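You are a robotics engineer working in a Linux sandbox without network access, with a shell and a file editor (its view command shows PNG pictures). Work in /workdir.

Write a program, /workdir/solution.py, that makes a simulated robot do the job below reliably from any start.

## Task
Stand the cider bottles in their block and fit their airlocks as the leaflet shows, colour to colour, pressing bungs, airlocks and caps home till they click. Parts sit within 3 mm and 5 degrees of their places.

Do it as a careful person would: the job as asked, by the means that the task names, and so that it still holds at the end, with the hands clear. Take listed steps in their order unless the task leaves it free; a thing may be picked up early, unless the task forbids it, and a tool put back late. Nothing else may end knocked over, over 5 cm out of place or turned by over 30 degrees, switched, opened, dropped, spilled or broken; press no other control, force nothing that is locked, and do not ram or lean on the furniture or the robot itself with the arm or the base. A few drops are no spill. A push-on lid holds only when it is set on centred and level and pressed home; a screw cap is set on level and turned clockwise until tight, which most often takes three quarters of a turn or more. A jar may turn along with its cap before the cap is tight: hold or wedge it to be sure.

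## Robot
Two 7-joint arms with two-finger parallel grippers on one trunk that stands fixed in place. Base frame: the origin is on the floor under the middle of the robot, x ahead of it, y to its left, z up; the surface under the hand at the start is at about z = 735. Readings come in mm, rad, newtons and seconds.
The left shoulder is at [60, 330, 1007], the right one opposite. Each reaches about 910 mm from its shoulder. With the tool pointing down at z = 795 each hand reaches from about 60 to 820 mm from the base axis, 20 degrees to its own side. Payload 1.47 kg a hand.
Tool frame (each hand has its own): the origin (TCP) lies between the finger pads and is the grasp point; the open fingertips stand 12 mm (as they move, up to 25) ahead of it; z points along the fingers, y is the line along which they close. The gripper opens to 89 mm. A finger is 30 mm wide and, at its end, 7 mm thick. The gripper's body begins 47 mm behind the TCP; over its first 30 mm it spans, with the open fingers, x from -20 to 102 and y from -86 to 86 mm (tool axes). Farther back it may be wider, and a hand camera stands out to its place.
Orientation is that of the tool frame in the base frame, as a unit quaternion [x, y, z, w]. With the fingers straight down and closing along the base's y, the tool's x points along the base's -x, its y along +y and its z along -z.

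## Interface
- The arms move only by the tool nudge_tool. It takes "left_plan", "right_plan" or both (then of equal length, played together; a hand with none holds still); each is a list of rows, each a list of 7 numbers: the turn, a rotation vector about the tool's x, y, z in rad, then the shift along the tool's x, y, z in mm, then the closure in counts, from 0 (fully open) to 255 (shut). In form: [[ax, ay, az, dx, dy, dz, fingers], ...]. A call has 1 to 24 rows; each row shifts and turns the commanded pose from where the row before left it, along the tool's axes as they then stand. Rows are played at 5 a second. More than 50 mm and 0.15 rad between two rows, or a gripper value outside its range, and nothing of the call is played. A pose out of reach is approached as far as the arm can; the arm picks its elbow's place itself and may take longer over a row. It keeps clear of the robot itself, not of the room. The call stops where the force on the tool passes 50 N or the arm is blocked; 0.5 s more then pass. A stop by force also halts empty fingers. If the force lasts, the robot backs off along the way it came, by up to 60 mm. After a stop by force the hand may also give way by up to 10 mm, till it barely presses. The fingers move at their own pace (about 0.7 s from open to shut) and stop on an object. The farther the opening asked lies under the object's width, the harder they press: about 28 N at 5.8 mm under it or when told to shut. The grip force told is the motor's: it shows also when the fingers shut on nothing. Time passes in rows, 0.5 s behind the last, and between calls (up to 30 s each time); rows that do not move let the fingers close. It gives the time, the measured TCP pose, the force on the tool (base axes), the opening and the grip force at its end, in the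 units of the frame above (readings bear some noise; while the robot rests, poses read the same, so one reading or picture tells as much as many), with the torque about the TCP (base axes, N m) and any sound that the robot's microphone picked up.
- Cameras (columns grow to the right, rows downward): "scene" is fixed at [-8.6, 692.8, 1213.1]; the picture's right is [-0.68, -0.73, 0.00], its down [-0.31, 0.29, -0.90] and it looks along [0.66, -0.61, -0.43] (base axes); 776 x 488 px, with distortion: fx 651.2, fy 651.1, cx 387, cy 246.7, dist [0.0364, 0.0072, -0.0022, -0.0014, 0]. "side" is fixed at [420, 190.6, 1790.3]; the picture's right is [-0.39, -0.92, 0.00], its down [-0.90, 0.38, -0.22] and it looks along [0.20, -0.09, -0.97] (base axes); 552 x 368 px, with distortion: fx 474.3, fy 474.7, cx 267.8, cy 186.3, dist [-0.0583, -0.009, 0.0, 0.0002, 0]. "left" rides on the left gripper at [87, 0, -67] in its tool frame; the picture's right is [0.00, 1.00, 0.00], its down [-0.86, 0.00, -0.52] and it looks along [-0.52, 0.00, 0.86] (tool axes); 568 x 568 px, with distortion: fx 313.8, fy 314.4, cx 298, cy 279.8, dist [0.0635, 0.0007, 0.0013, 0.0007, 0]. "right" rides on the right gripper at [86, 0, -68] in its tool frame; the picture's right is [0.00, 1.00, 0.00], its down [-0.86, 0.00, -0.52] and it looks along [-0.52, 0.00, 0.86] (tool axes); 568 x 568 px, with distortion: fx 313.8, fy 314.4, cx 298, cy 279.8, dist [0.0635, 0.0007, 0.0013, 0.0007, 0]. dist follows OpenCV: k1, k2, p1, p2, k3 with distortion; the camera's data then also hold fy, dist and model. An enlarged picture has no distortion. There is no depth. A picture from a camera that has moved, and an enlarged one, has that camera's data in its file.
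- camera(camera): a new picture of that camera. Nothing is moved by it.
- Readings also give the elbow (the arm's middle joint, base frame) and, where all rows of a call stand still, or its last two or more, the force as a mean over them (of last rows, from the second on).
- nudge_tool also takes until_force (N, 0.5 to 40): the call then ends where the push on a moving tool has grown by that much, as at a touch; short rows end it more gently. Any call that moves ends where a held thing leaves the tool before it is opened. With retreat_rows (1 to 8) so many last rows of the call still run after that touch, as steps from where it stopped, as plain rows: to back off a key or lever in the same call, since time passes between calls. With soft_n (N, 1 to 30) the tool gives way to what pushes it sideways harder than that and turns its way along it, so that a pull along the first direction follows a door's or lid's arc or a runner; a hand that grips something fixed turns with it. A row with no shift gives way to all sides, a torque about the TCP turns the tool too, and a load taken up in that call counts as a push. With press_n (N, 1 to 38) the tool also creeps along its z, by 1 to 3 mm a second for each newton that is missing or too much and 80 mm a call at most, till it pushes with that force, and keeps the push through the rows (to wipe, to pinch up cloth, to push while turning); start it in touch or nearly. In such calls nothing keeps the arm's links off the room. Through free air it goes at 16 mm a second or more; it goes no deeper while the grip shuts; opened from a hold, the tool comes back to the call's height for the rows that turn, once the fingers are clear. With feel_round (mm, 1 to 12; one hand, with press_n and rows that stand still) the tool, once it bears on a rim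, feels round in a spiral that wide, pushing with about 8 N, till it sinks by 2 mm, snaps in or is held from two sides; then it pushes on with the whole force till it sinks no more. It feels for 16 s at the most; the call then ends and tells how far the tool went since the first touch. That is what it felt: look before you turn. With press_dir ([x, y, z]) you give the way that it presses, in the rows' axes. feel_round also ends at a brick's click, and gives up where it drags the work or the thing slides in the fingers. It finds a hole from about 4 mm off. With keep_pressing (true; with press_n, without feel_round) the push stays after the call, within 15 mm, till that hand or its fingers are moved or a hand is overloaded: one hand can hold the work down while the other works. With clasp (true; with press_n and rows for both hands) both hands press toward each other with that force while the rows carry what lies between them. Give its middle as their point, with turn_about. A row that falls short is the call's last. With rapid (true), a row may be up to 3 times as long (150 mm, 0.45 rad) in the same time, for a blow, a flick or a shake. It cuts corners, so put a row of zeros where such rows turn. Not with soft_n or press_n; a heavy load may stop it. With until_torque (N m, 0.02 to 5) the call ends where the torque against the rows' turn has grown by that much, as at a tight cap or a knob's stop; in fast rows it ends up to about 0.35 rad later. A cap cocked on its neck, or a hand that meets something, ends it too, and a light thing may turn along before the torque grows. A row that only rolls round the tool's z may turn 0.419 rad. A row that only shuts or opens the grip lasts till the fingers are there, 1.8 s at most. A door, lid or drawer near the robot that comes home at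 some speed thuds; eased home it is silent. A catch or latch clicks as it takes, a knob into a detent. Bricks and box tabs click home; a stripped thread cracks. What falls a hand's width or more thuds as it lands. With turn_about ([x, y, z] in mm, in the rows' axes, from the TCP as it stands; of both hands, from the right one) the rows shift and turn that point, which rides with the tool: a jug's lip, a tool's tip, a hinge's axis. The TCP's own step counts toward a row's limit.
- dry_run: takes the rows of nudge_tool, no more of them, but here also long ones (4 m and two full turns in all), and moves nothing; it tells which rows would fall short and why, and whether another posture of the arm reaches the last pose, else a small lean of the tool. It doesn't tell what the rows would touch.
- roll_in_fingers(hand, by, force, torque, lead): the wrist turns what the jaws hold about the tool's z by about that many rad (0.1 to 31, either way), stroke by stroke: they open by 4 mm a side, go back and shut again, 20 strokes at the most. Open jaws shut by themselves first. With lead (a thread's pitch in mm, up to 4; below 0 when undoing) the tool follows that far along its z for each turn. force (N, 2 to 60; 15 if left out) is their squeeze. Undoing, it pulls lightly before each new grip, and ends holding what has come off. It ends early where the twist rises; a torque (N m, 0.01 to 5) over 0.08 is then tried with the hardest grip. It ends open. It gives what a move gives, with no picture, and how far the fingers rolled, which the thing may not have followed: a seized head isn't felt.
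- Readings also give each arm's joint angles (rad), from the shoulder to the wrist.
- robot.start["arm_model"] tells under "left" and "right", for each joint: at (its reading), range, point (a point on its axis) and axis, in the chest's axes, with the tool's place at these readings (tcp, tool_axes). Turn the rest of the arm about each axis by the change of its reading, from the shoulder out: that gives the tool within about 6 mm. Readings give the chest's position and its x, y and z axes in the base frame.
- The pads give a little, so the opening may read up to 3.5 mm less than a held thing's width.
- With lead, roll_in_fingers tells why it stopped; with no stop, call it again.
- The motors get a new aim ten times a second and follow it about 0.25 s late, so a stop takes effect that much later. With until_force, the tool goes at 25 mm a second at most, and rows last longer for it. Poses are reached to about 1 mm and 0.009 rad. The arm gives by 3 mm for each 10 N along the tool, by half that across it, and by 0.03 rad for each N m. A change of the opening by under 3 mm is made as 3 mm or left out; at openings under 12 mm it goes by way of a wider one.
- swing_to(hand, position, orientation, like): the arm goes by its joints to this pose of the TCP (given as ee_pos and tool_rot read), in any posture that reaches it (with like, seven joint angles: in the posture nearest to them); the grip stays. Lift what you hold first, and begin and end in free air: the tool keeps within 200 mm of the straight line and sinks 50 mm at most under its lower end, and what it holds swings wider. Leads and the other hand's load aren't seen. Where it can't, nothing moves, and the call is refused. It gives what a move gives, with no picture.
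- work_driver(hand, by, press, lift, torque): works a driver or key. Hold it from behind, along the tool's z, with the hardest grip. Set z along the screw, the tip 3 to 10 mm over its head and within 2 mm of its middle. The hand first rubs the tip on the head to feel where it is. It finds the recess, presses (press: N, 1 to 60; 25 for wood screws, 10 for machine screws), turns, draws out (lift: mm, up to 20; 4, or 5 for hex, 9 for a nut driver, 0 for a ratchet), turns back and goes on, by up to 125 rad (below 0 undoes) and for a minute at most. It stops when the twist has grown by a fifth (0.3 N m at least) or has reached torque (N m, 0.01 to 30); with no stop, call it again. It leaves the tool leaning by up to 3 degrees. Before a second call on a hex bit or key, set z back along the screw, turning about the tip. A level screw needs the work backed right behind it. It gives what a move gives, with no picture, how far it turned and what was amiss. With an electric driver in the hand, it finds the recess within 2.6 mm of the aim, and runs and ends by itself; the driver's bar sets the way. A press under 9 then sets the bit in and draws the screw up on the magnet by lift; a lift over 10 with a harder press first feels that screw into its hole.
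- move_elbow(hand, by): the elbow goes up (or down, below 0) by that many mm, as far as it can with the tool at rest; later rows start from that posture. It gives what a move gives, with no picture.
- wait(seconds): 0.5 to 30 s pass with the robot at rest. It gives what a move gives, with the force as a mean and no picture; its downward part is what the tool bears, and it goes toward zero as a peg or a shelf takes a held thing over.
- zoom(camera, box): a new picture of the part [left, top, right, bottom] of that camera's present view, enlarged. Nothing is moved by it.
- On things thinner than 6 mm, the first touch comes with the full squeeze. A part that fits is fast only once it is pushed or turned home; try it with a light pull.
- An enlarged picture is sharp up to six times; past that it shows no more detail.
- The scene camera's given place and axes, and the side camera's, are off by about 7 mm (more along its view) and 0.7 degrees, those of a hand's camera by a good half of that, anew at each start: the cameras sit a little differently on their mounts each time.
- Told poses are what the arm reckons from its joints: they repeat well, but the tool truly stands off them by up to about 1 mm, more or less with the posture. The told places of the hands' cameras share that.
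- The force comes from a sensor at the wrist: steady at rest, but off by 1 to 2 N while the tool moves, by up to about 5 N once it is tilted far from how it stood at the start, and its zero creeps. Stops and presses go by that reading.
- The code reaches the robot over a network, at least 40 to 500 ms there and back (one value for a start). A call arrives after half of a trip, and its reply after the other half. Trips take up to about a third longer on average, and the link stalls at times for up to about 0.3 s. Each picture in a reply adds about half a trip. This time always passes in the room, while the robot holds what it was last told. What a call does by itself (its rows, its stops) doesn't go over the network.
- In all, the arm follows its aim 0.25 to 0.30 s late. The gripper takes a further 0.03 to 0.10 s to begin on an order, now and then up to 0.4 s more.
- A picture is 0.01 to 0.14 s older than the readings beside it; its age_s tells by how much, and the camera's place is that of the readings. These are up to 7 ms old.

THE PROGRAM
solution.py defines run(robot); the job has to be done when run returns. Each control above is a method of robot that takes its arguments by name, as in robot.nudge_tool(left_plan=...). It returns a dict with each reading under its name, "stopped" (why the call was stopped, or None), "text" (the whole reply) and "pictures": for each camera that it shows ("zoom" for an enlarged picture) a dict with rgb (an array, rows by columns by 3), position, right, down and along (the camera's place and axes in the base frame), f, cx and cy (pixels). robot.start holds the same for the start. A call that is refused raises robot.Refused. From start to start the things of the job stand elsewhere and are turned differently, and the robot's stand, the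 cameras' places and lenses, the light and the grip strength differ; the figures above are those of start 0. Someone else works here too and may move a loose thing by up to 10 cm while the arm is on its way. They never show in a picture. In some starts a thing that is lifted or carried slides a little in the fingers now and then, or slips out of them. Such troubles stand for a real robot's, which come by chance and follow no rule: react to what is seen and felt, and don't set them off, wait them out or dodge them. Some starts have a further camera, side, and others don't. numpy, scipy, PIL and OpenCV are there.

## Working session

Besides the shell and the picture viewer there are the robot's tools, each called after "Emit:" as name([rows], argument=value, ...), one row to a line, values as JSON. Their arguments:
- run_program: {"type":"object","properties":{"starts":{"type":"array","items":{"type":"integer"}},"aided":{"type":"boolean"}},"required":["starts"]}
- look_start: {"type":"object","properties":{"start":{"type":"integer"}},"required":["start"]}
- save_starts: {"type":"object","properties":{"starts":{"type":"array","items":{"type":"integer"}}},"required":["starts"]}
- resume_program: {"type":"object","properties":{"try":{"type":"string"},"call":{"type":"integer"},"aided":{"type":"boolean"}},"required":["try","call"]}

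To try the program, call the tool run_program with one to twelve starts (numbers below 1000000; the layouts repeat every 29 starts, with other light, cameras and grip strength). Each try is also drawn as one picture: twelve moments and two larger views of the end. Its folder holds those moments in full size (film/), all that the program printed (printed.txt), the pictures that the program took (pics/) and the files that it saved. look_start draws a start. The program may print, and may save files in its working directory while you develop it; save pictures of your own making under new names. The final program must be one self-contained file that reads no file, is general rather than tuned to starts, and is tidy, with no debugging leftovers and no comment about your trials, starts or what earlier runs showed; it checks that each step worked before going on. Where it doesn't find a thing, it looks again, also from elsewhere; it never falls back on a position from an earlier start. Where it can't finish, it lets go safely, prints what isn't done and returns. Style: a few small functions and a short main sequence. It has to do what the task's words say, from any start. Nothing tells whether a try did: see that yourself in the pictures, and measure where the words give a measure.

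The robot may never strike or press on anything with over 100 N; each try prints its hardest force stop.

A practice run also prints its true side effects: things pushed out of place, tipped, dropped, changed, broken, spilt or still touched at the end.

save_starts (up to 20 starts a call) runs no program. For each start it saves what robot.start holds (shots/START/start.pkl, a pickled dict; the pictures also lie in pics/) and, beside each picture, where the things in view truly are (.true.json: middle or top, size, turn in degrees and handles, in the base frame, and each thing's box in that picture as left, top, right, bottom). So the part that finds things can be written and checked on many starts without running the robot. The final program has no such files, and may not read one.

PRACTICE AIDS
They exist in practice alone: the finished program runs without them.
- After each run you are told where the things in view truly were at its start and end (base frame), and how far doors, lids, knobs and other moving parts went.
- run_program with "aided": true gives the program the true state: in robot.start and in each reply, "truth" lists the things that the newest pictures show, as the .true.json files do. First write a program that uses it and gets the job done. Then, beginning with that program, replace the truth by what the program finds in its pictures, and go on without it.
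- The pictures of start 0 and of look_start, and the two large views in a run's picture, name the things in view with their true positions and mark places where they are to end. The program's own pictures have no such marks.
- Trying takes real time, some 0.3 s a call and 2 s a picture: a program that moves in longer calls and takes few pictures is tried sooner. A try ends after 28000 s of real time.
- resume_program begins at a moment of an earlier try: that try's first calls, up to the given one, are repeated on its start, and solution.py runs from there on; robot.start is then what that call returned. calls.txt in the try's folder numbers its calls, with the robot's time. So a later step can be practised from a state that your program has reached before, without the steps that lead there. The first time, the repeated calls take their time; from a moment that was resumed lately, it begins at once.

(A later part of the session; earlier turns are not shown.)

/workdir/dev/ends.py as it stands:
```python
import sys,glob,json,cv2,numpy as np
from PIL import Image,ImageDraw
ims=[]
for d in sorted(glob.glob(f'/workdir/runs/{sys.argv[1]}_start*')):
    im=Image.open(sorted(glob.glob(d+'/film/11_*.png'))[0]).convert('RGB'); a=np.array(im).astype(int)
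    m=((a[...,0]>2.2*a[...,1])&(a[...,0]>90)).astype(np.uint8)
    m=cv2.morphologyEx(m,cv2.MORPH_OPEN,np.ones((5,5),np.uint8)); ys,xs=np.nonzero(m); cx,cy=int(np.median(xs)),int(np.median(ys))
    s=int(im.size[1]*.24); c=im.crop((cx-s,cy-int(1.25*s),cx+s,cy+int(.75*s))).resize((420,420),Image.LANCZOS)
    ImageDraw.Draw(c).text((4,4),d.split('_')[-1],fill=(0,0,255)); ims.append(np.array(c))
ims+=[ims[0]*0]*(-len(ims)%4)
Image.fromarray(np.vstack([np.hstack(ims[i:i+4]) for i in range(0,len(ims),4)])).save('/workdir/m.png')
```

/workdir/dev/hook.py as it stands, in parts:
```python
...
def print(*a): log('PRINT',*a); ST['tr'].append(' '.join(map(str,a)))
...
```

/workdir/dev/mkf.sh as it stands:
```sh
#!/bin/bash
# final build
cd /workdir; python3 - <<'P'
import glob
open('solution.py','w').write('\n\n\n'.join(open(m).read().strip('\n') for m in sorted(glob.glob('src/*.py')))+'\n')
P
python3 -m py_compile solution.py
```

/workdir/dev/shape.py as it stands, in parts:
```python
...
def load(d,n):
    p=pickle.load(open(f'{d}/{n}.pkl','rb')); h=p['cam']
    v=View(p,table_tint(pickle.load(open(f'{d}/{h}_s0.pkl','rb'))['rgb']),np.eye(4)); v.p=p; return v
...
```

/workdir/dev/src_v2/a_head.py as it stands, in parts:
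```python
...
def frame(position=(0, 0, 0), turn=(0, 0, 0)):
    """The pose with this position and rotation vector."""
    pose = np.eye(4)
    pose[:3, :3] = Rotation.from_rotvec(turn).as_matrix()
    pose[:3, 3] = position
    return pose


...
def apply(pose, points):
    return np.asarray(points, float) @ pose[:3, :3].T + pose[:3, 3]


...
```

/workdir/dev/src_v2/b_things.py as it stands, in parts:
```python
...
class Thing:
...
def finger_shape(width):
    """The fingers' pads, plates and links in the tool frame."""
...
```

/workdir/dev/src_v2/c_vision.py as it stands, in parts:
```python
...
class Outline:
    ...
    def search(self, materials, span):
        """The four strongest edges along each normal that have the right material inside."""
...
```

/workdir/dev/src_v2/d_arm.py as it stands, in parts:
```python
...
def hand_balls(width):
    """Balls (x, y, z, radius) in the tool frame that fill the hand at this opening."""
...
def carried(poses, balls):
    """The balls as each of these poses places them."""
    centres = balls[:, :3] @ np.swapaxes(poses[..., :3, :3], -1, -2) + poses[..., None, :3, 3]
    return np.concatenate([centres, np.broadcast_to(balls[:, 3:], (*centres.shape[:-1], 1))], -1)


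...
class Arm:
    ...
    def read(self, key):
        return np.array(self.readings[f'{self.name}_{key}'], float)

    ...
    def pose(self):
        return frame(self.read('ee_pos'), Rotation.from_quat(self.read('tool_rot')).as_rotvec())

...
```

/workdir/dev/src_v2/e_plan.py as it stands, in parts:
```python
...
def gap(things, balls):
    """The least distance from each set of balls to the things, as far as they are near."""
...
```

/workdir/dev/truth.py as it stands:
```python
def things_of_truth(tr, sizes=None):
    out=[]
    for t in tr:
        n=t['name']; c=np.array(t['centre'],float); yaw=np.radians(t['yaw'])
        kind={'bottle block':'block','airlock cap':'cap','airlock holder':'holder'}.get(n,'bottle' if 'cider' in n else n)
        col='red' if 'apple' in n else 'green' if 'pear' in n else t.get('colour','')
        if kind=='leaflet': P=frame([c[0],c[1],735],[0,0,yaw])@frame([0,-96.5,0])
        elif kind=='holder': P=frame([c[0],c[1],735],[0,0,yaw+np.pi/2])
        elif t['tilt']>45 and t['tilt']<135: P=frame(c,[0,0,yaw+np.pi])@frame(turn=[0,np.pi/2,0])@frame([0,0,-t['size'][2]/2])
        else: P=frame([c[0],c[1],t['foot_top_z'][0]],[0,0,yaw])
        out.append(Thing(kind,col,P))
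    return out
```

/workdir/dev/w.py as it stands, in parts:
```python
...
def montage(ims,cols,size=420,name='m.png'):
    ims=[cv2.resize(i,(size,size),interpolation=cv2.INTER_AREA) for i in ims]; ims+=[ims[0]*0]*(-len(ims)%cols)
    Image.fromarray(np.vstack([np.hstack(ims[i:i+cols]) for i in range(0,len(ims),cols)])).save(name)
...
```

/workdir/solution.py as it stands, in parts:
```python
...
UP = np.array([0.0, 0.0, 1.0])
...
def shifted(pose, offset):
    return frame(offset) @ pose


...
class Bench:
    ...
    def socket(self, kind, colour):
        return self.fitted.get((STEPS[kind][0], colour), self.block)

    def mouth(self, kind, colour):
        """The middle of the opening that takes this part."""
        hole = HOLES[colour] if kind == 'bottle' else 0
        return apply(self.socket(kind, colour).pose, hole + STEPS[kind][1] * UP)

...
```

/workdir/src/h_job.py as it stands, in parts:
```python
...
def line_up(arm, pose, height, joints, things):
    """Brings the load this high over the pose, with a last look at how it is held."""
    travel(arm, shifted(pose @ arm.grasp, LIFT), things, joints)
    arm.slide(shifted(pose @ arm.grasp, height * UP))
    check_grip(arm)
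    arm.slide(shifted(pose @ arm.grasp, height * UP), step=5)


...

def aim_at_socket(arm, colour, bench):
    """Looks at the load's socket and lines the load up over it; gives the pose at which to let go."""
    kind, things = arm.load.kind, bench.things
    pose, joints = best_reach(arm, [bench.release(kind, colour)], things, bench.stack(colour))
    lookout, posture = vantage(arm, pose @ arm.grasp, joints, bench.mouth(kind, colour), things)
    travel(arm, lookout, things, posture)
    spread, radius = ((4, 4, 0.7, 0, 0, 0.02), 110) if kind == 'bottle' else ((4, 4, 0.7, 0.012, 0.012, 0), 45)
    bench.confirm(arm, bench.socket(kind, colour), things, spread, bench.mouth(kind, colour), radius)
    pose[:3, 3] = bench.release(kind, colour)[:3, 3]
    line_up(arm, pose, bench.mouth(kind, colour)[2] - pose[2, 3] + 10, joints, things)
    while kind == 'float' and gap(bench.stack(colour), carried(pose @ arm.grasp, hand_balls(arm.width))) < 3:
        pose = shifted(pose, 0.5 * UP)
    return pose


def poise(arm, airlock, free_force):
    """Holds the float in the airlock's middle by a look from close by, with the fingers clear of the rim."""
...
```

View /workdir/m.png

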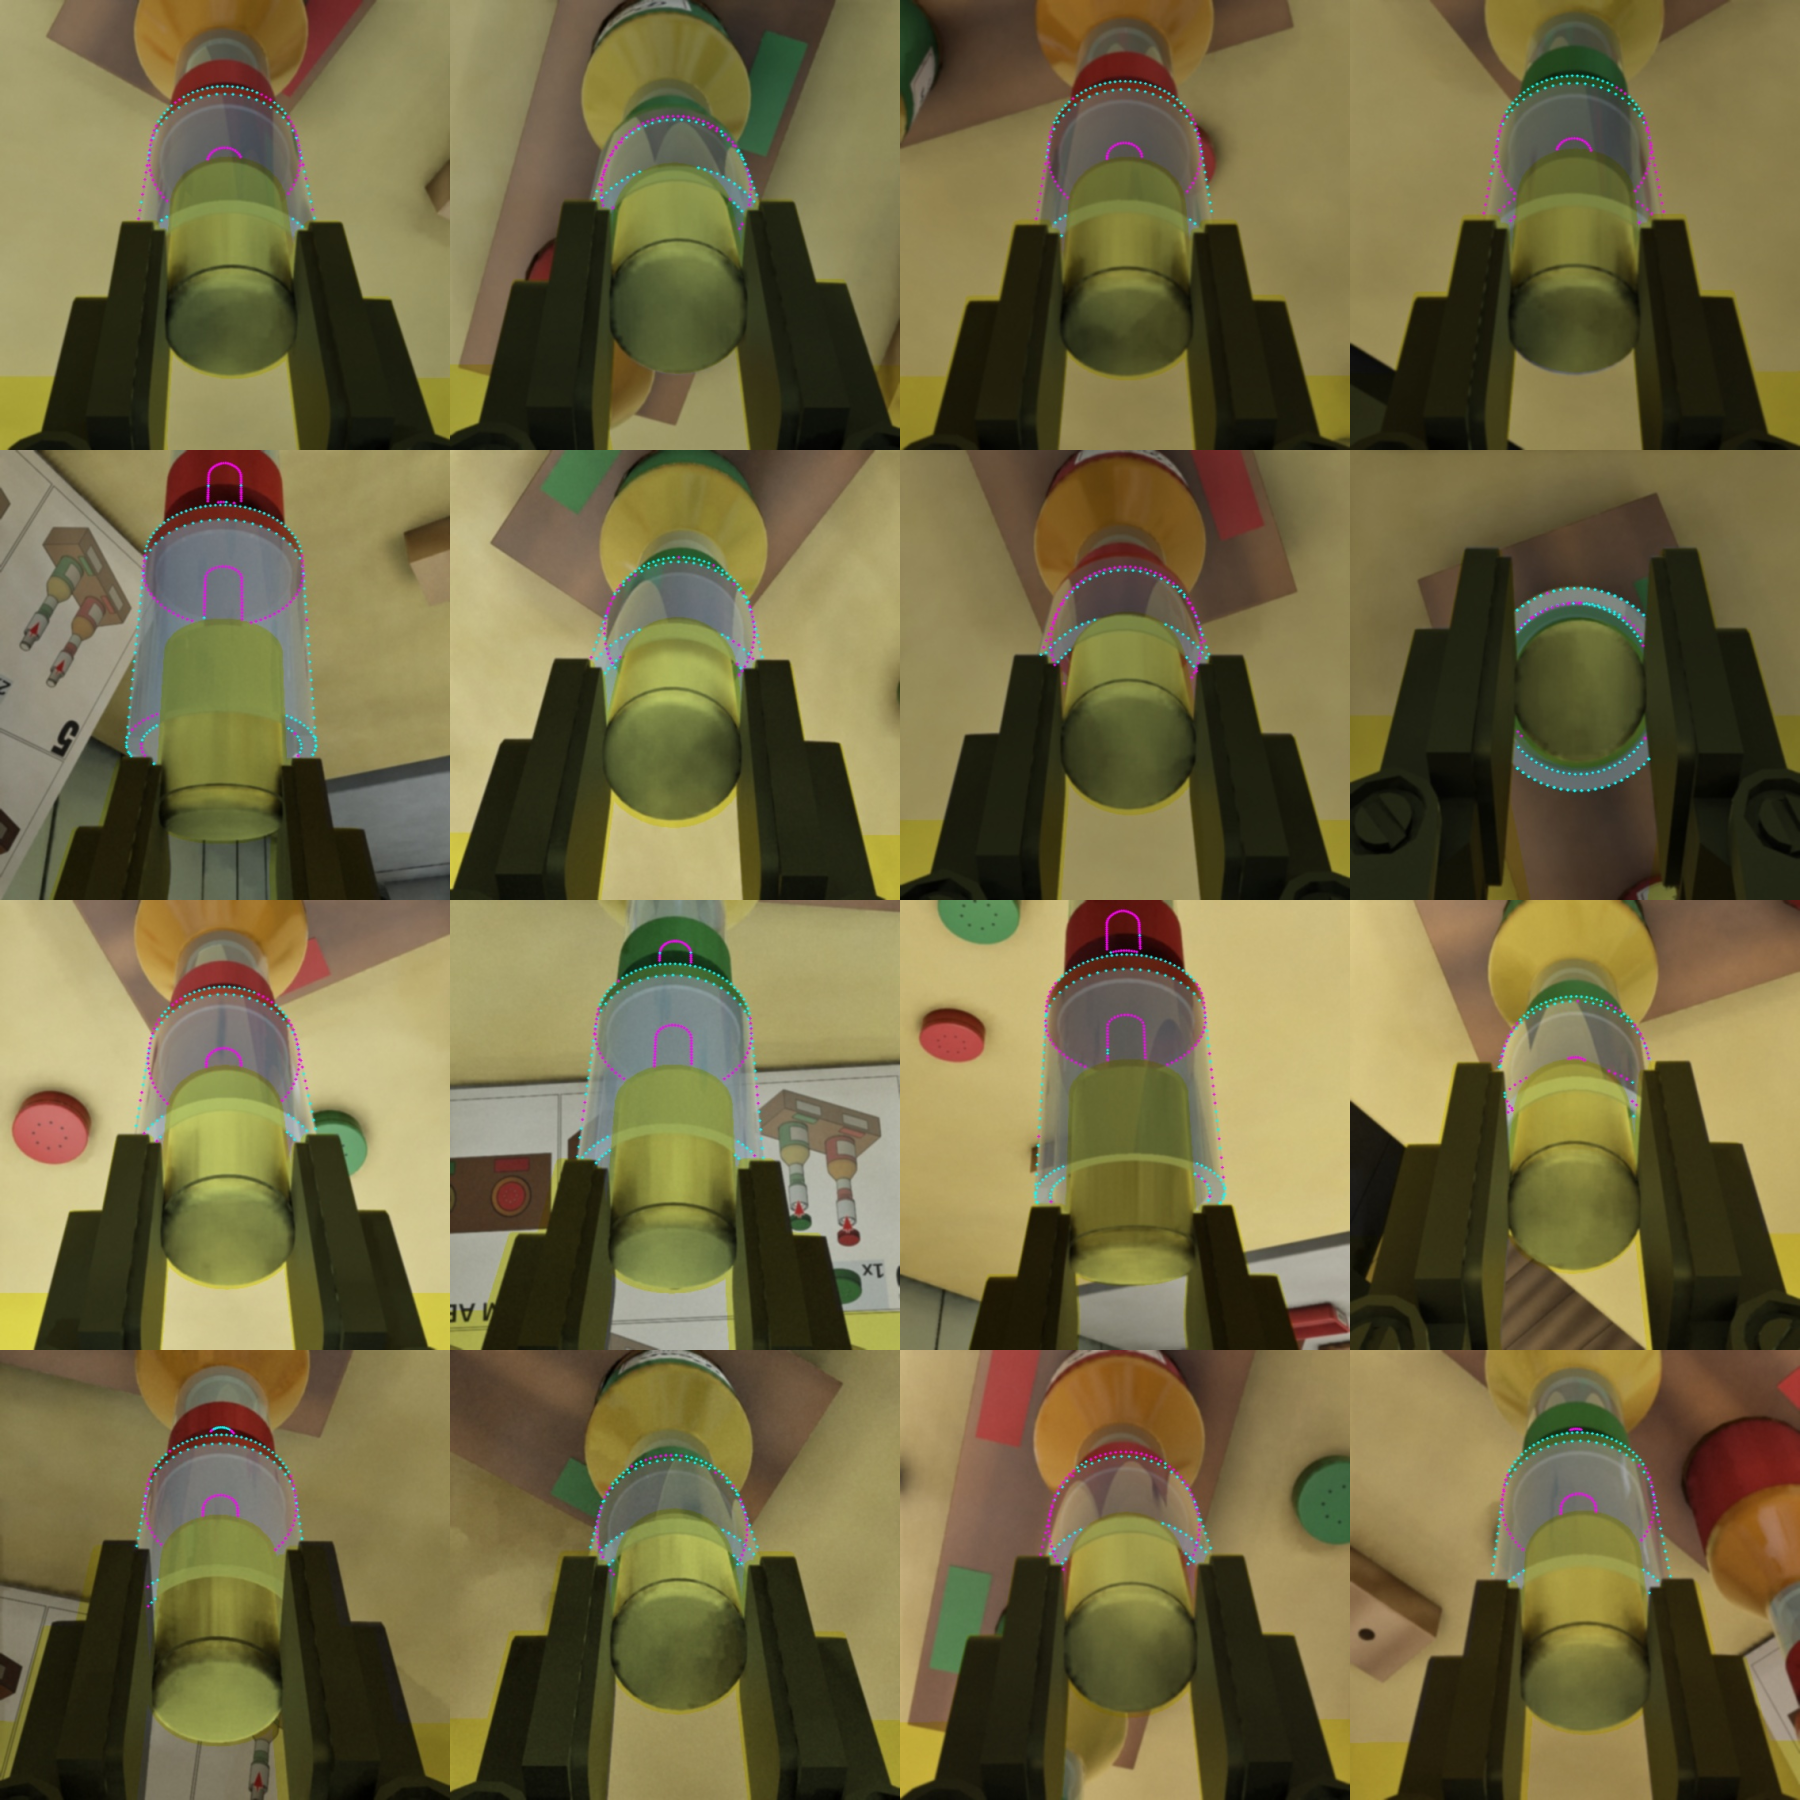

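```bash
cd /workdir; cat runs/032_start1036/printed.txt | head -4; python3 - <<'E'
exec(open('/workdir/dev/w.py').read())
import re
for d,c in (('032_start1036',(650,30)),('033_start1032',(603,64))):
    t=open(f'runs/{d}/printed.txt').read().split('\n')
    q=eval(t[0].split(' ',1)[1]); p=[float(x) for x in re.search(r'p \[(.*?)\]',t[1]).group(1).split()]
    T=frame(p,Rotation.from_quat(q).as_rotvec())
    A=Thing('airlock','green',frame((*c,891)))
    pts=np.vstack([apply(T,pp) for _,pp in finger_shape(22.4)])
    print(d,p,gap([A],carried(T,hand_balls(22.4))))
for f in sorted(glob.glob('runs/034_*/*poise.pkl')):
    r=pickle.load(open(f,'rb')); A=Thing(*r['thing']); print(f[14:-10],round(float(gap([A],carried(r['tool'],hand_balls(r['width'])))),1),round(r['load'][2,3]-A.pose[2,3]-34,1),round(A.pose[2,3],1),end=' | ')
E
```

```text
left [0.956, -0.259, 0.134, 0.034]
start t 539.7 w 22.3 gf 27.8 p [645.2  31.8 996.3] F [-0.6, 0.1, 1.9] float [ 0.  0. 34.] 1 None
y axis [-0.5  -0.86 -0.  ] x [ 0.83 -0.49  0.27]
up t 541.0 w 22.3 gf 27.9 p [645.   31.8 997.9] F [-0.3, 0.1, 0.1] float [ 0.  0. 35.] 1 None
032_start1036 [645.2, 31.8, 996.3] 2.9075327284557444
033_start1032 [598.1, 63.7, 995.7] 2.3055006442986494
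1018/244 2.4 18.9 890.4 | 1018/271 3.8 24.4 891.7 | 1020/241 3.8 19.4 891.6 | 1020/293 4.0 18.8 892.5 | 1032/261 3.2 20.0 890.2 | 1032/290 4.5 22.3 891.0 | 1033/276 3.2 20.4 891.1 | 1033/305 3.4 20.1 891.3 | 1036/272 3.3 20.5 893.8 | 1036/303 3.5 20.5 891.8 | 11/286 3.0 19.0 890.1 | 11/312 3.1 18.6 891.2 | 14/265 2.9 19.0 890.5 | 14/294 3.2 20.5 891.6 | 25/345 3.0 20.7 892.5 | 25/373 3.2 18.5 891.6 | 
```

```bash
cd /workdir; cp dev/src_v2/h_job.py src/h_job.py; python3 - <<'E'
s=open('src/h_job.py').read()
s=s.replace('''    line_up(arm, pose, bench.mouth(kind, colour)[2] - pose[2, 3] + 10, joints, things)
    return pose
''','''    line_up(arm, pose, bench.mouth(kind, colour)[2] - pose[2, 3] + 10, joints, things)
    return clear_of_rim(arm, pose, bench.socket(kind, colour)) if kind == 'float' else pose
''')
s=s.replace('''def aim_at_socket(arm, colour, bench):
''','''def clear_of_rim(arm, pose, socket):
    """The load's pose, raised till the fingers can open without rubbing on the socket."""
    while gap([socket], carried(pose @ arm.grasp, hand_balls(arm.width))) < 4.5:
        pose = shifted(pose, 0.5 * UP)
    return pose


def aim_at_socket(arm, colour, bench):
''')
open('src/h_job.py','w').write(s)
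E
dev/mkf.sh; cp solution.py dev/final_v3.py; diff dev/final_v2.py solution.py
```

```text
1526a1527,1533
> def clear_of_rim(arm, pose, socket):
>     """The load's pose, raised till the fingers can open without rubbing on the socket."""
>     while gap([socket], carried(pose @ arm.grasp, hand_balls(arm.width))) < 4.5:
>         pose = shifted(pose, 0.5 * UP)
>     return pose
> 
> 
1537c1544
<     return pose
---
>     return clear_of_rim(arm, pose, bench.socket(kind, colour)) if kind == 'float' else pose
```

Emit:
run_program(starts=[1039,1040,1041,1042,1043,1044,1045,1046,1047,1048,1049,1050])

```text
start 1039: the program ran to its end; ended at 770 s after 520 calls; force stops 0; side effects: none; picture: runs/035_start1039/film.png
truly, at the start (base frame, mm): bottle block middle [459.0, -78.0, 758.0], turned -117.0 degrees; apple cider bottle middle [907.0, 336.0, 810.0], turned 171.0 degrees; float middle [660.0, 95.0, 752.0], turned 24.0 degrees; pear cider bottle middle [707.0, -176.0, 810.0], turned 68.0 degrees; float middle [601.0, -31.0, 752.0], turned -86.0 degrees; bung middle [620.0, 41.0, 750.0], turned -39.0 degrees; airlock middle [827.0, 19.0, 753.0], turned 144.0 degrees; airlock cap middle [622.0, 182.0, 741.0], turned 115.0 degrees; bung middle [707.0, -26.0, 750.0], turned 95.0 degrees; airlock middle [728.0, -374.0, 753.0], turned 157.0 degrees; airlock cap middle [606.0, -138.0, 741.0], turned 157.0 degrees; airlock holder middle [694.0, -310.0, 748.0], turned -90.0 degrees; airlock holder middle [694.0, 290.0, 748.0], turned -90.0 degrees
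truly, at the end (base frame, mm): bottle block middle [460.0, -78.0, 758.0], turned -117.0 degrees; apple cider bottle middle [490.0, -31.0, 822.0], turned -116.0 degrees; float middle [440.0, -130.0, 942.0], turned 28.0 degrees; pear cider bottle middle [440.0, -130.0, 822.0], turned -116.0 degrees; float middle [491.0, -32.0, 942.0], turned -142.0 degrees; bung middle [490.0, -31.0, 896.0], turned -26.0 degrees; airlock middle [490.0, -31.0, 928.0], turned 39.0 degrees; airlock cap middle [490.0, -31.0, 963.0], turned 40.0 degrees; bung middle [440.0, -130.0, 896.0], turned 4.0 degrees; airlock middle [440.0, -130.0, 928.0], turned -53.0 degrees; airlock cap middle [440.0, -130.0, 963.0], turned 52.0 degrees

start 1040: the program ran to its end; ended at 944 s after 540 calls; force stops 0; side effects: none; picture: runs/035_start1040/film.png
truly, at the start (base frame, mm): bottle block middle [681.0, -136.0, 758.0], turned -179.0 degrees; apple cider bottle middle [411.0, 3.0, 810.0], turned 40.0 degrees; float middle [665.0, -39.0, 752.0], turned 173.0 degrees; pear cider bottle middle [464.0, -97.0, 810.0], turned 2.0 degrees; float middle [730.0, -29.0, 752.0], turned -18.0 degrees; bung middle [823.0, 40.0, 750.0], turned 153.0 degrees; airlock middle [710.0, 79.0, 753.0], turned -176.0 degrees; airlock cap middle [514.0, 169.0, 741.0], turned 84.0 degrees; bung middle [514.0, -447.0, 750.0], turned -165.0 degrees; airlock middle [501.0, -374.0, 753.0], turned 149.0 degrees; airlock cap middle [713.0, -259.0, 741.0], turned 12.0 degrees; airlock holder middle [644.0, 240.0, 748.0], turned -90.0 degrees; airlock holder middle [644.0, -360.0, 748.0], turned -90.0 degrees
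truly, at the end (base frame, mm): bottle block middle [681.0, -136.0, 758.0], turned -179.0 degrees; apple cider bottle middle [737.0, -142.0, 822.0], turned -179.0 degrees; float middle [627.0, -144.0, 942.0], turned 10.0 degrees; pear cider bottle middle [627.0, -143.0, 822.0], turned -180.0 degrees; float middle [736.0, -142.0, 942.0], turned 18.0 degrees; bung middle [737.0, -142.0, 896.0], turned 148.0 degrees; airlock middle [737.0, -142.0, 928.0], turned 148.0 degrees; airlock cap middle [737.0, -142.0, 963.0], turned 68.0 degrees; bung middle [627.0, -143.0, 896.0], turned -47.0 degrees; airlock middle [627.0, -143.0, 928.0], turned -174.0 degrees; airlock cap middle [627.0, -143.0, 963.0], turned -120.0 degrees
Trouble: the green bung is not where it was expected.

start 1041: the program ran to its end; ended at 951 s after 515 calls; force stops 0; side effects: none; picture: runs/035_start1041/film.png
truly, at the start (base frame, mm): bottle block middle [593.0, -41.0, 758.0], turned 80.0 degrees; apple cider bottle middle [620.0, 464.0, 810.0], turned -155.0 degrees; float middle [375.0, 274.0, 752.0], turned 30.0 degrees; pear cider bottle middle [851.0, -242.0, 810.0], turned -9.0 degrees; float middle [688.0, 115.0, 752.0], turned 70.0 degrees; bung middle [620.0, 279.0, 750.0], turned 25.0 degrees; airlock middle [774.0, 261.0, 753.0], turned -161.0 degrees; airlock cap middle [706.0, 457.0, 741.0], turned 134.0 degrees; bung middle [393.0, -227.0, 750.0], turned 123.0 degrees; airlock middle [520.0, -342.0, 753.0], turned -66.0 degrees; airlock cap middle [473.0, -50.0, 741.0], turned 13.0 degrees; airlock holder middle [644.0, 340.0, 748.0], turned -90.0 degrees; airlock holder middle [644.0, -260.0, 748.0], turned -90.0 degrees
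truly, at the end (base frame, mm): bottle block middle [593.0, -41.0, 758.0], turned 80.0 degrees; apple cider bottle middle [577.0, -97.0, 822.0], turned 80.0 degrees; float middle [600.0, 13.0, 942.0], turned 45.0 degrees; pear cider bottle middle [598.0, 14.0, 822.0], turned 81.0 degrees; float middle [577.0, -99.0, 942.0], turned 178.0 degrees; bung middle [577.0, -97.0, 896.0], turned -40.0 degrees; airlock middle [577.0, -97.0, 928.0], turned -135.0 degrees; airlock cap middle [577.0, -97.0, 963.0], turned 168.0 degrees; bung middle [598.0, 14.0, 896.0], turned 79.0 degrees; airlock middle [598.0, 14.0, 928.0], turned 79.0 degrees; airlock cap middle [598.0, 14.0, 963.0], turned -91.0 degrees
Trouble: the red airlock is not where it was expected.
Trouble: the left arm was stopped on its way.

start 1042: the program ran to its end; ended at 614 s after 429 calls; force stops 0; side effects: none; picture: runs/035_start1042/film.png
truly, at the start (base frame, mm): bottle block middle [546.0, 156.0, 758.0], turned 160.0 degrees; apple cider bottle middle [714.0, -9.0, 810.0], turned -22.0 degrees; float middle [604.0, 280.0, 752.0], turned 82.0 degrees; pear cider bottle middle [535.0, 11.0, 810.0], turned 114.0 degrees; float middle [742.0, 181.0, 752.0], turned 97.0 degrees; bung middle [703.0, 301.0, 750.0], turned 162.0 degrees; airlock middle [501.0, 307.0, 753.0], turned -109.0 degrees; airlock cap middle [825.0, 477.0, 741.0], turned 52.0 degrees; bung middle [697.0, -269.0, 750.0], turned 125.0 degrees; airlock middle [431.0, -135.0, 753.0], turned 165.0 degrees; airlock cap middle [756.0, -197.0, 741.0], turned -75.0 degrees; airlock holder middle [528.0, -155.0, 748.0], turned -105.0 degrees; airlock holder middle [644.0, 390.0, 748.0], turned -90.0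 degrees
truly, at the end (base frame, mm): bottle block middle [546.0, 156.0, 758.0], turned 160.0 degrees; apple cider bottle middle [598.0, 131.0, 822.0], turned 161.0 degrees; float middle [597.0, 130.0, 942.0], turned -127.0 degrees; pear cider bottle middle [493.0, 170.0, 822.0], turned 159.0 degrees; float middle [493.0, 170.0, 942.0], turned -129.0 degrees; bung middle [598.0, 131.0, 896.0], turned -85.0 degrees; airlock middle [598.0, 131.0, 928.0], turned 73.0 degrees; airlock cap middle [598.0, 131.0, 963.0], turned 141.0 degrees; bung middle [493.0, 170.0, 896.0], turned 80.0 degrees; airlock middle [493.0, 170.0, 928.0], turned 112.0 degrees; airlock cap middle [493.0, 170.0, 963.0], turned 105.0 degrees

start 1043: the program ran to its end; ended at 742 s after 492 calls; force stops 0; side effects: none; picture: runs/035_start1043/film.png
truly, at the start (base frame, mm): bottle block middle [675.0, -27.0, 758.0], turned -71.0 degrees; apple cider bottle middle [506.0, 71.0, 810.0], turned 127.0 degrees; float middle [502.0, -92.0, 752.0], turned -172.0 degrees; pear cider bottle middle [741.0, -212.0, 810.0], turned 113.0 degrees; float middle [605.0, -252.0, 752.0], turned -53.0 degrees; bung middle [629.0, 256.0, 759.0], turned -4.0 degrees; airlock middle [764.0, 337.0, 753.0], turned -57.0 degrees; airlock cap middle [575.0, 191.0, 741.0], turned -150.0 degrees; bung middle [429.0, -215.0, 750.0], turned 31.0 degrees; airlock middle [496.0, -325.0, 753.0], turned -94.0 degrees; airlock cap middle [840.0, -291.0, 741.0], turned -115.0 degrees; airlock holder middle [568.0, 300.0, 748.0], turned -116.0 degrees; airlock holder middle [644.0, -310.0, 748.0], turned -90.0 degrees
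truly, at the end (base frame, mm): bottle block middle [675.0, -27.0, 758.0], turned -71.0 degrees; apple cider bottle middle [663.0, 28.0, 822.0], turned -69.0 degrees; float middle [662.0, 27.0, 942.0], turned 81.0 degrees; pear cider bottle middle [701.0, -79.0, 822.0], turned -69.0 degrees; float middle [701.0, -79.0, 942.0], turned -126.0 degrees; bung middle [663.0, 28.0, 896.0], turned -34.0 degrees; airlock middle [663.0, 28.0, 928.0], turned -148.0 degrees; airlock cap middle [663.0, 28.0, 963.0], turned -176.0 degrees; bung middle [701.0, -79.0, 896.0], turned 61.0 degrees; airlock middle [701.0, -79.0, 928.0], turned -138.0 degrees; airlock cap middle [701.0, -79.0, 963.0], turned -114.0 degrees
Trouble: the right arm was stopped on its way.
Trouble: the right arm was stopped on its way.

start 1044: the program ran to its end; ended at 688 s after 465 calls; force stops 0; side effects: none; picture: runs/035_start1044/film.png
truly, at the start (base frame, mm): bottle block middle [672.0, 91.0, 758.0], turned -96.0 degrees; apple cider bottle middle [538.0, 117.0, 810.0], turned 38.0 degrees; float middle [484.0, 390.0, 752.0], turned -71.0 degrees; pear cider bottle middle [812.0, -89.0, 810.0], turned 100.0 degrees; float middle [558.0, 3.0, 752.0], turned -53.0 degrees; bung middle [686.0, 261.0, 750.0], turned -115.0 degrees; airlock middle [600.0, 303.0, 753.0], turned 157.0 degrees; airlock cap middle [792.0, 45.0, 741.0], turned 23.0 degrees; bung middle [550.0, -242.0, 750.0], turned -7.0 degrees; airlock middle [580.0, -121.0, 753.0], turned 58.0 degrees; airlock cap middle [449.0, -62.0, 741.0], turned 128.0 degrees; airlock holder middle [694.0, -210.0, 748.0], turned -90.0 degrees; airlock holder middle [694.0, 390.0, 748.0], turned -90.0 degrees
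truly, at the end (base frame, mm): bottle block middle [672.0, 90.0, 758.0], turned -96.0 degrees; apple cider bottle middle [684.0, 146.0, 822.0], turned -95.0 degrees; float middle [673.0, 35.0, 942.0], turned 15.0 degrees; pear cider bottle middle [673.0, 34.0, 822.0], turned -95.0 degrees; float middle [685.0, 145.0, 942.0], turned -36.0 degrees; bung middle [684.0, 146.0, 896.0], turned -159.0 degrees; airlock middle [684.0, 146.0, 928.0], turned -35.0 degrees; airlock cap middle [684.0, 146.0, 963.0], turned 144.0 degrees; bung middle [673.0, 34.0, 896.0], turned 86.0 degrees; airlock middle [673.0, 34.0, 928.0], turned -148.0 degrees; airlock cap middle [673.0, 34.0, 963.0], turned -7.0 degrees
Trouble: the red airlock is not where it was expected.

start 1045: the program ran to its end; ended at 668 s after 407 calls; force stops 0; side effects: none; picture: runs/035_start1045/film.png
truly, at the start (base frame, mm): bottle block middle [714.0, 157.0, 758.0], turned -94.0 degrees; apple cider bottle middle [595.0, 261.0, 810.0], turned -131.0 degrees; float middle [466.0, 231.0, 752.0], turned -108.0 degrees; pear cider bottle middle [821.0, -21.0, 810.0], turned -79.0 degrees; float middle [484.0, 147.0, 752.0], turned 8.0 degrees; bung middle [533.0, 377.0, 750.0], turned 53.0 degrees; airlock middle [624.0, 579.0, 753.0], turned 8.0 degrees; airlock cap middle [821.0, 485.0, 741.0], turned 0.0 degrees; bung middle [593.0, 70.0, 750.0], turned 22.0 degrees; airlock middle [581.0, 136.0, 753.0], turned -27.0 degrees; airlock cap middle [503.0, -54.0, 741.0], turned 16.0 degrees; airlock holder middle [694.0, 440.0, 748.0], turned -90.0 degrees
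truly, at the end (base frame, mm): bottle block middle [715.0, 157.0, 758.0], turned -94.0 degrees; apple cider bottle middle [725.0, 212.0, 822.0], turned -93.0 degrees; float middle [717.0, 99.0, 942.0], turned 18.0 degrees; pear cider bottle middle [718.0, 100.0, 822.0], turned -93.0 degrees; float middle [725.0, 211.0, 942.0], turned 138.0 degrees; bung middle [725.0, 212.0, 896.0], turned 165.0 degrees; airlock middle [725.0, 212.0, 928.0], turned 113.0 degrees; airlock cap middle [725.0, 212.0, 963.0], turned -16.0 degrees; bung middle [718.0, 100.0, 896.0], turned -38.0 degrees; airlock middle [718.0, 100.0, 928.0], turned -145.0 degrees; airlock cap middle [718.0, 100.0, 963.0], turned -90.0 degrees

start 1046: the program ran to its end; ended at 773 s after 507 calls; force stops 0; side effects: none; picture: runs/035_start1046/film.png
truly, at the start (base frame, mm): bottle block middle [675.0, 71.0, 758.0], turned 12.0 degrees; apple cider bottle middle [646.0, 233.0, 810.0], turned 62.0 degrees; float middle [496.0, 231.0, 752.0], turned -71.0 degrees; pear cider bottle middle [516.0, -133.0, 810.0], turned 3.0 degrees; float middle [740.0, -187.0, 752.0], turned 35.0 degrees; bung middle [411.0, 108.0, 750.0], turned 1.0 degrees; airlock middle [434.0, 302.0, 753.0], turned -106.0 degrees; airlock cap middle [660.0, 495.0, 741.0], turned -118.0 degrees; bung middle [512.0, -224.0, 750.0], turned -126.0 degrees; airlock middle [510.0, 95.0, 753.0], turned 86.0 degrees; airlock cap middle [847.0, -301.0, 741.0], turned 64.0 degrees; airlock holder middle [644.0, -210.0, 748.0], turned -90.0 degrees; airlock holder middle [644.0, 390.0, 748.0], turned -90.0 degrees
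truly, at the end (base frame, mm): bottle block middle [676.0, 71.0, 758.0], turned 12.0 degrees; apple cider bottle middle [621.0, 65.0, 822.0], turned 13.0 degrees; float middle [622.0, 64.0, 942.0], turned 63.0 degrees; pear cider bottle middle [730.0, 87.0, 822.0], turned 12.0 degrees; float middle [729.0, 88.0, 942.0], turned 106.0 degrees; bung middle [621.0, 65.0, 896.0], turned -13.0 degrees; airlock middle [621.0, 65.0, 928.0], turned 70.0 degrees; airlock cap middle [621.0, 65.0, 963.0], turned -38.0 degrees; bung middle [730.0, 87.0, 896.0], turned -127.0 degrees; airlock middle [730.0, 87.0, 928.0], turned 81.0 degrees; airlock cap middle [730.0, 87.0, 963.0], turned 63.0 degrees

start 1047: the program ran to its end; ended at 727 s after 433 calls; force stops 0; side effects: none; picture: runs/035_start1047/film.png
truly, at the start (base frame, mm): bottle block middle [688.0, -126.0, 758.0], turned -2.0 degrees; apple cider bottle middle [646.0, 170.0, 810.0], turned -28.0 degrees; float middle [541.0, -78.0, 752.0], turned -86.0 degrees; pear cider bottle middle [661.0, 54.0, 810.0], turned 139.0 degrees; float middle [529.0, 109.0, 752.0], turned 50.0 degrees; bung middle [622.0, 302.0, 747.0], turned 109.0 degrees; airlock middle [554.0, 23.0, 753.0], turned 80.0 degrees; airlock cap middle [447.0, 41.0, 741.0], turned -126.0 degrees; bung middle [619.0, -231.0, 750.0], turned 178.0 degrees; airlock middle [493.0, -182.0, 753.0], turned 73.0 degrees; airlock cap middle [670.0, -404.0, 741.0], turned -64.0 degrees; airlock holder middle [558.0, 276.0, 748.0], turned -114.0 degrees; airlock holder middle [644.0, -310.0, 748.0], turned -90.0 degrees
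truly, at the end (base frame, mm): bottle block middle [689.0, -126.0, 758.0], turned -2.0 degrees; apple cider bottle middle [634.0, -118.0, 822.0], turned -2.0 degrees; float middle [634.0, -118.0, 942.0], turned 54.0 degrees; pear cider bottle middle [746.0, -122.0, 822.0], turned -1.0 degrees; float middle [746.0, -123.0, 942.0], turned 18.0 degrees; bung middle [634.0, -118.0, 896.0], turned -41.0 degrees; airlock middle [634.0, -118.0, 928.0], turned -161.0 degrees; airlock cap middle [634.0, -118.0, 963.0], turned -112.0 degrees; bung middle [746.0, -122.0, 896.0], turned 133.0 degrees; airlock middle [746.0, -122.0, 928.0], turned 94.0 degrees; airlock cap middle [746.0, -122.0, 963.0], turned 41.0 degrees

start 1048: the program ran to its end; ended at 1280 s after 814 calls; force stops 0; side effects: none; picture: runs/035_start1048/film.png
truly, at the start (base frame, mm): bottle block middle [468.0, 83.0, 758.0], turned 175.0 degrees; apple cider bottle middle [768.0, 372.0, 810.0], turned 34.0 degrees; float middle [768.0, 3.0, 752.0], turned 23.0 degrees; pear cider bottle middle [775.0, -173.0, 810.0], turned -106.0 degrees; float middle [698.0, 53.0, 752.0], turned 88.0 degrees; bung middle [443.0, 244.0, 750.0], turned 80.0 degrees; airlock middle [603.0, 254.0, 753.0], turned -116.0 degrees; airlock cap middle [686.0, -37.0, 741.0], turned 10.0 degrees; bung middle [514.0, -117.0, 750.0], turned 113.0 degrees; airlock middle [691.0, -354.0, 753.0], turned 52.0 degrees; airlock cap middle [411.0, -222.0, 741.0], turned -23.0 degrees; airlock holder middle [644.0, -260.0, 748.0], turned -90.0 degrees; airlock holder middle [644.0, 340.0, 748.0], turned -90.0 degrees
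truly, at the end (base frame, mm): bottle block middle [469.0, 83.0, 758.0], turned 175.0 degrees; apple cider bottle middle [525.0, 72.0, 822.0], turned 174.0 degrees; float middle [411.0, 81.0, 942.0], turned 11.0 degrees; pear cider bottle middle [412.0, 82.0, 822.0], turned 175.0 degrees; float middle [524.0, 72.0, 942.0], turned 164.0 degrees; bung middle [525.0, 72.0, 896.0], turned -44.0 degrees; airlock middle [525.0, 72.0, 928.0], turned 47.0 degrees; airlock cap middle [525.0, 72.0, 963.0], turned 84.0 degrees; bung middle [412.0, 82.0, 896.0], turned -70.0 degrees; airlock middle [412.0, 82.0, 928.0], turned -119.0 degrees; airlock cap middle [412.0, 82.0, 963.0], turned -43.0 degrees
Trouble: the hand met something on its way to the green cap.
Trouble: the green cap is not properly in the hand.
Trouble: the green cap is not where it was expected.
Trouble: the green cap is not where it was expected.
Trouble: the green cap is not where it was expected.

start 1049: the program ran to its end; ended at 805 s after 482 calls; force stops 0; side effects: none; picture: runs/035_start1049/film.png
truly, at the start (base frame, mm): bottle block middle [527.0, 53.0, 758.0], turned 169.0 degrees; apple cider bottle middle [709.0, 177.0, 810.0], turned -143.0 degrees; float middle [410.0, -83.0, 752.0], turned -163.0 degrees; pear cider bottle middle [753.0, -190.0, 810.0], turned 95.0 degrees; float middle [531.0, -355.0, 752.0], turned -55.0 degrees; bung middle [448.0, 215.0, 750.0], turned 36.0 degrees; airlock middle [763.0, 18.0, 753.0], turned -115.0 degrees; airlock cap middle [545.0, -79.0, 741.0], turned 68.0 degrees; bung middle [713.0, -86.0, 750.0], turned 128.0 degrees; airlock middle [764.0, -410.0, 753.0], turned -106.0 degrees; airlock cap middle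 [651.0, -215.0, 741.0], turned -173.0 degrees; airlock holder middle [644.0, -310.0, 748.0], turned -90.0 degrees
truly, at the end (base frame, mm): bottle block middle [527.0, 53.0, 758.0], turned 169.0 degrees; apple cider bottle middle [581.0, 37.0, 822.0], turned 168.0 degrees; float middle [582.0, 37.0, 942.0], turned 93.0 degrees; pear cider bottle middle [472.0, 59.0, 822.0], turned 169.0 degrees; float middle [472.0, 59.0, 942.0], turned 97.0 degrees; bung middle [581.0, 37.0, 896.0], turned -51.0 degrees; airlock middle [581.0, 37.0, 928.0], turned 77.0 degrees; airlock cap middle [581.0, 37.0, 963.0], turned 158.0 degrees; bung middle [472.0, 59.0, 896.0], turned 128.0 degrees; airlock middle [472.0, 59.0, 928.0], turned -121.0 degrees; airlock cap middle [472.0, 59.0, 963.0], turned 67.0 degrees

start 1050: the program ran to its end; ended at 959 s after 588 calls; force stops 0; side effects: none; picture: runs/035_start1050/film.png
truly, at the start (base frame, mm): bottle block middle [681.0, 104.0, 758.0], turned 144.0 degrees; apple cider bottle middle [484.0, 39.0, 810.0], turned -128.0 degrees; float middle [505.0, 180.0, 752.0], turned -177.0 degrees; pear cider bottle middle [705.0, -92.0, 810.0], turned -50.0 degrees; float middle [539.0, -410.0, 752.0], turned 87.0 degrees; bung middle [737.0, 367.0, 750.0], turned 29.0 degrees; airlock middle [487.0, 353.0, 753.0], turned -111.0 degrees; airlock cap middle [586.0, -60.0, 741.0], turned 53.0 degrees; bung middle [404.0, -41.0, 750.0], turned 149.0 degrees; airlock middle [662.0, -195.0, 753.0], turned 162.0 degrees; airlock cap middle [368.0, -121.0, 741.0], turned -47.0 degrees; airlock holder middle [644.0, 290.0, 748.0], turned -90.0 degrees; airlock holder middle [644.0, -310.0, 748.0],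 turned -90.0 degrees
truly, at the end (base frame, mm): bottle block middle [681.0, 104.0, 758.0], turned 144.0 degrees; apple cider bottle middle [725.0, 67.0, 822.0], turned 144.0 degrees; float middle [725.0, 67.0, 942.0], turned -91.0 degrees; pear cider bottle middle [633.0, 132.0, 822.0], turned 144.0 degrees; float middle [634.0, 131.0, 942.0], turned 124.0 degrees; bung middle [725.0, 67.0, 896.0], turned -66.0 degrees; airlock middle [725.0, 67.0, 928.0], turned -134.0 degrees; airlock cap middle [725.0, 67.0, 963.0], turned -21.0 degrees; bung middle [633.0, 132.0, 896.0], turned 164.0 degrees; airlock middle [633.0, 132.0, 928.0], turned -115.0 degrees; airlock cap middle [633.0, 132.0, 963.0], turned -7.0 degrees
Trouble: the green bung is not where it was expected.
Trouble: the green bung is not where it was expected.
```

```bash
cd /workdir; OMP_NUM_THREADS=1 timeout 500 python3 dev/fo.py 035 | sed 's/ sh[0-9.\/]*//g'; python3 dev/ends.py 035
```

```text
035_start1039 488 g x1.1 y0.1 |1.1|
035_start1040 496 r x0.9 y-0.2 |0.9|; 523 g x-0.5 y-0.4 |0.6|
035_start1041 430 r x-0.5 y-2.7 |2.8|; 494 g x-2.6 y0.3 |2.6|; 511 g x-2.0 y1.9 |2.7|
035_start1042 345 r x-1.4 y-0.0 |1.4|; 370 g x0.2 y0.1 |0.2|; 455 g x0.1 y-0.0 |0.1|
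035_start1043 442 r x0.3 y0.2 |0.4|; 469 g x-0.2 y-0.1 |0.2|
035_start1044 404 r x0.9 y-1.1 |1.5|; 433 g x-0.2 y1.1 |1.1|
035_start1045 373 g x-0.0 y0.9 |0.9|
035_start1046 376 r x1.3 y0.6 |1.5|; 426 g x0.2 y-1.3 |1.3|
035_start1047 373 r x0.3 y-0.1 |0.3|; 401 g x-0.3 y0.6 |0.6|
035_start1048 379 r x0.5 y0.1 |0.5|; 405 r x-0.6 y-1.3 |1.4|
035_start1049 423 r x0.4 y0.4 |0.6|; 449 g x0.7 y-0.4 |0.8|
035_start1050 506 r x0.1 y-0.3 |0.3|; 559 g x0.9 y-0.8 |1.2|
[0.1 0.2 0.2 0.3 0.3 0.4 0.5 0.6 0.6 0.6 0.8 0.9 0.9 1.1 1.1 1.2 1.3 1.4 1.4 1.5 1.5 2.6 2.7 2.8]
```

View /workdir/m.png

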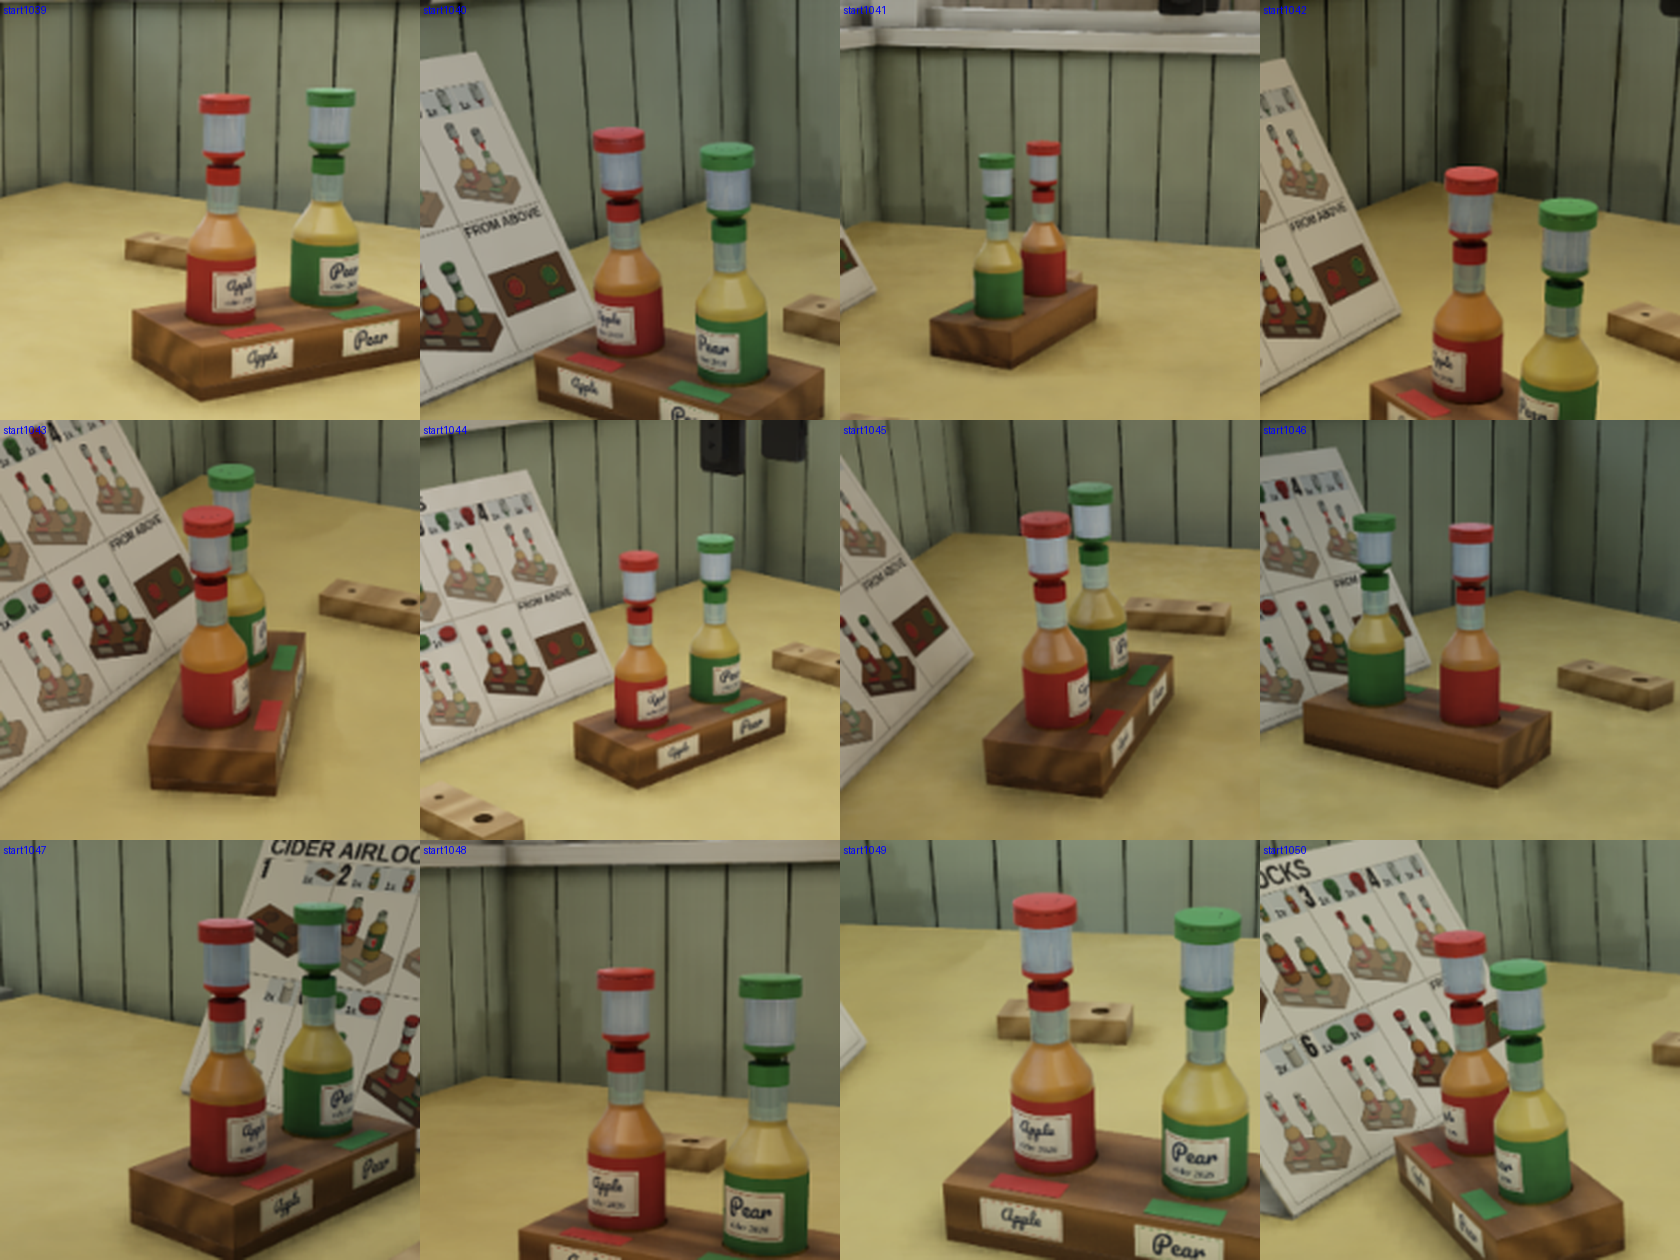

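```bash
cd /workdir; OMP_NUM_THREADS=1 timeout 500 python3 dev/fo.py 021 | sed 's/ sh[0-9.\/]*//g' | tail -13; python3 - <<'E'
exec(open('/workdir/dev/w.py').read())
fs=sorted(glob.glob('runs/035_start1041/pics/*_zoom.png'),key=lambda f:int(os.path.basename(f)[:3]))
n=[int(os.path.basename(f)[:3]) for f in fs]
sel=fs[n.index(430)-5:n.index(430)+1]+fs[n.index(494)-5:n.index(494)+1]
print([os.path.basename(f)[:3] for f in sel])
montage([np.array(Image.open(f))[...,:3] for f in sel],6,330)
E
```

```text
s/021_start12 330 r x-1.0 y2.4 |2.6|; 357 g x0.0 y-0.7 |0.7|; 371 r x2.6 y-0.3 |2.6|; 410 g x0.7 y-0.3 |0.8|
s/021_start13 263 r x0.0 y2.6 |2.6|
s/021_start15 
s/021_start16 267 r x0.0 y-2.5 |2.5|; 295 g x0.2 y0.5 |0.5|
s/021_start18 309 r x-0.9 y-1.6 |1.9|; 333 g x0.8 y-0.8 |1.1|; 350 r x-1.0 y-1.6 |1.9|
s/021_start19 256 r x-0.5 y2.0 |2.1|; 282 g x0.1 y-2.0 |2.0|
ns/021_start2 309 g x0.2 y1.3 |1.3|
s/021_start20 301 r x1.5 y0.8 |1.7|; 326 g x-0.5 y-2.8 |2.8|
s/021_start21 260 g x-0.9 y1.0 |1.4|; 286 g x-0.2 y0.3 |0.3|; 334 g x-0.4 y0.0 |0.4|
s/021_start22 333 r x0.2 y-3.0 |3.0|; 357 g x-0.2 y-1.7 |1.8|; 427 g x-1.3 y-1.2 |1.8|; 438 g x-1.3 y-1.2 |1.8|
s/021_start27 319 r x-0.3 y1.7 |1.7|; 341 g x-0.6 y3.1 |3.1|
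s/021_start28 270 r x0.9 y-0.0 |0.9|; 295 g x1.7 y-0.5 |1.8|; 311 r x0.7 y-0.7 |1.0|
[0.3 0.4 0.5 0.7 0.8 0.9 1.  1.1 1.3 1.4 1.7 1.7 1.8 1.8 1.8 1.8 1.9 1.9 2.  2.1 2.5 2.6 2.6 2.6 2.8 3.  3.1]
['406', '409', '412', '420', '423', '430', '472', '475', '478', '481', '487', '494']
```

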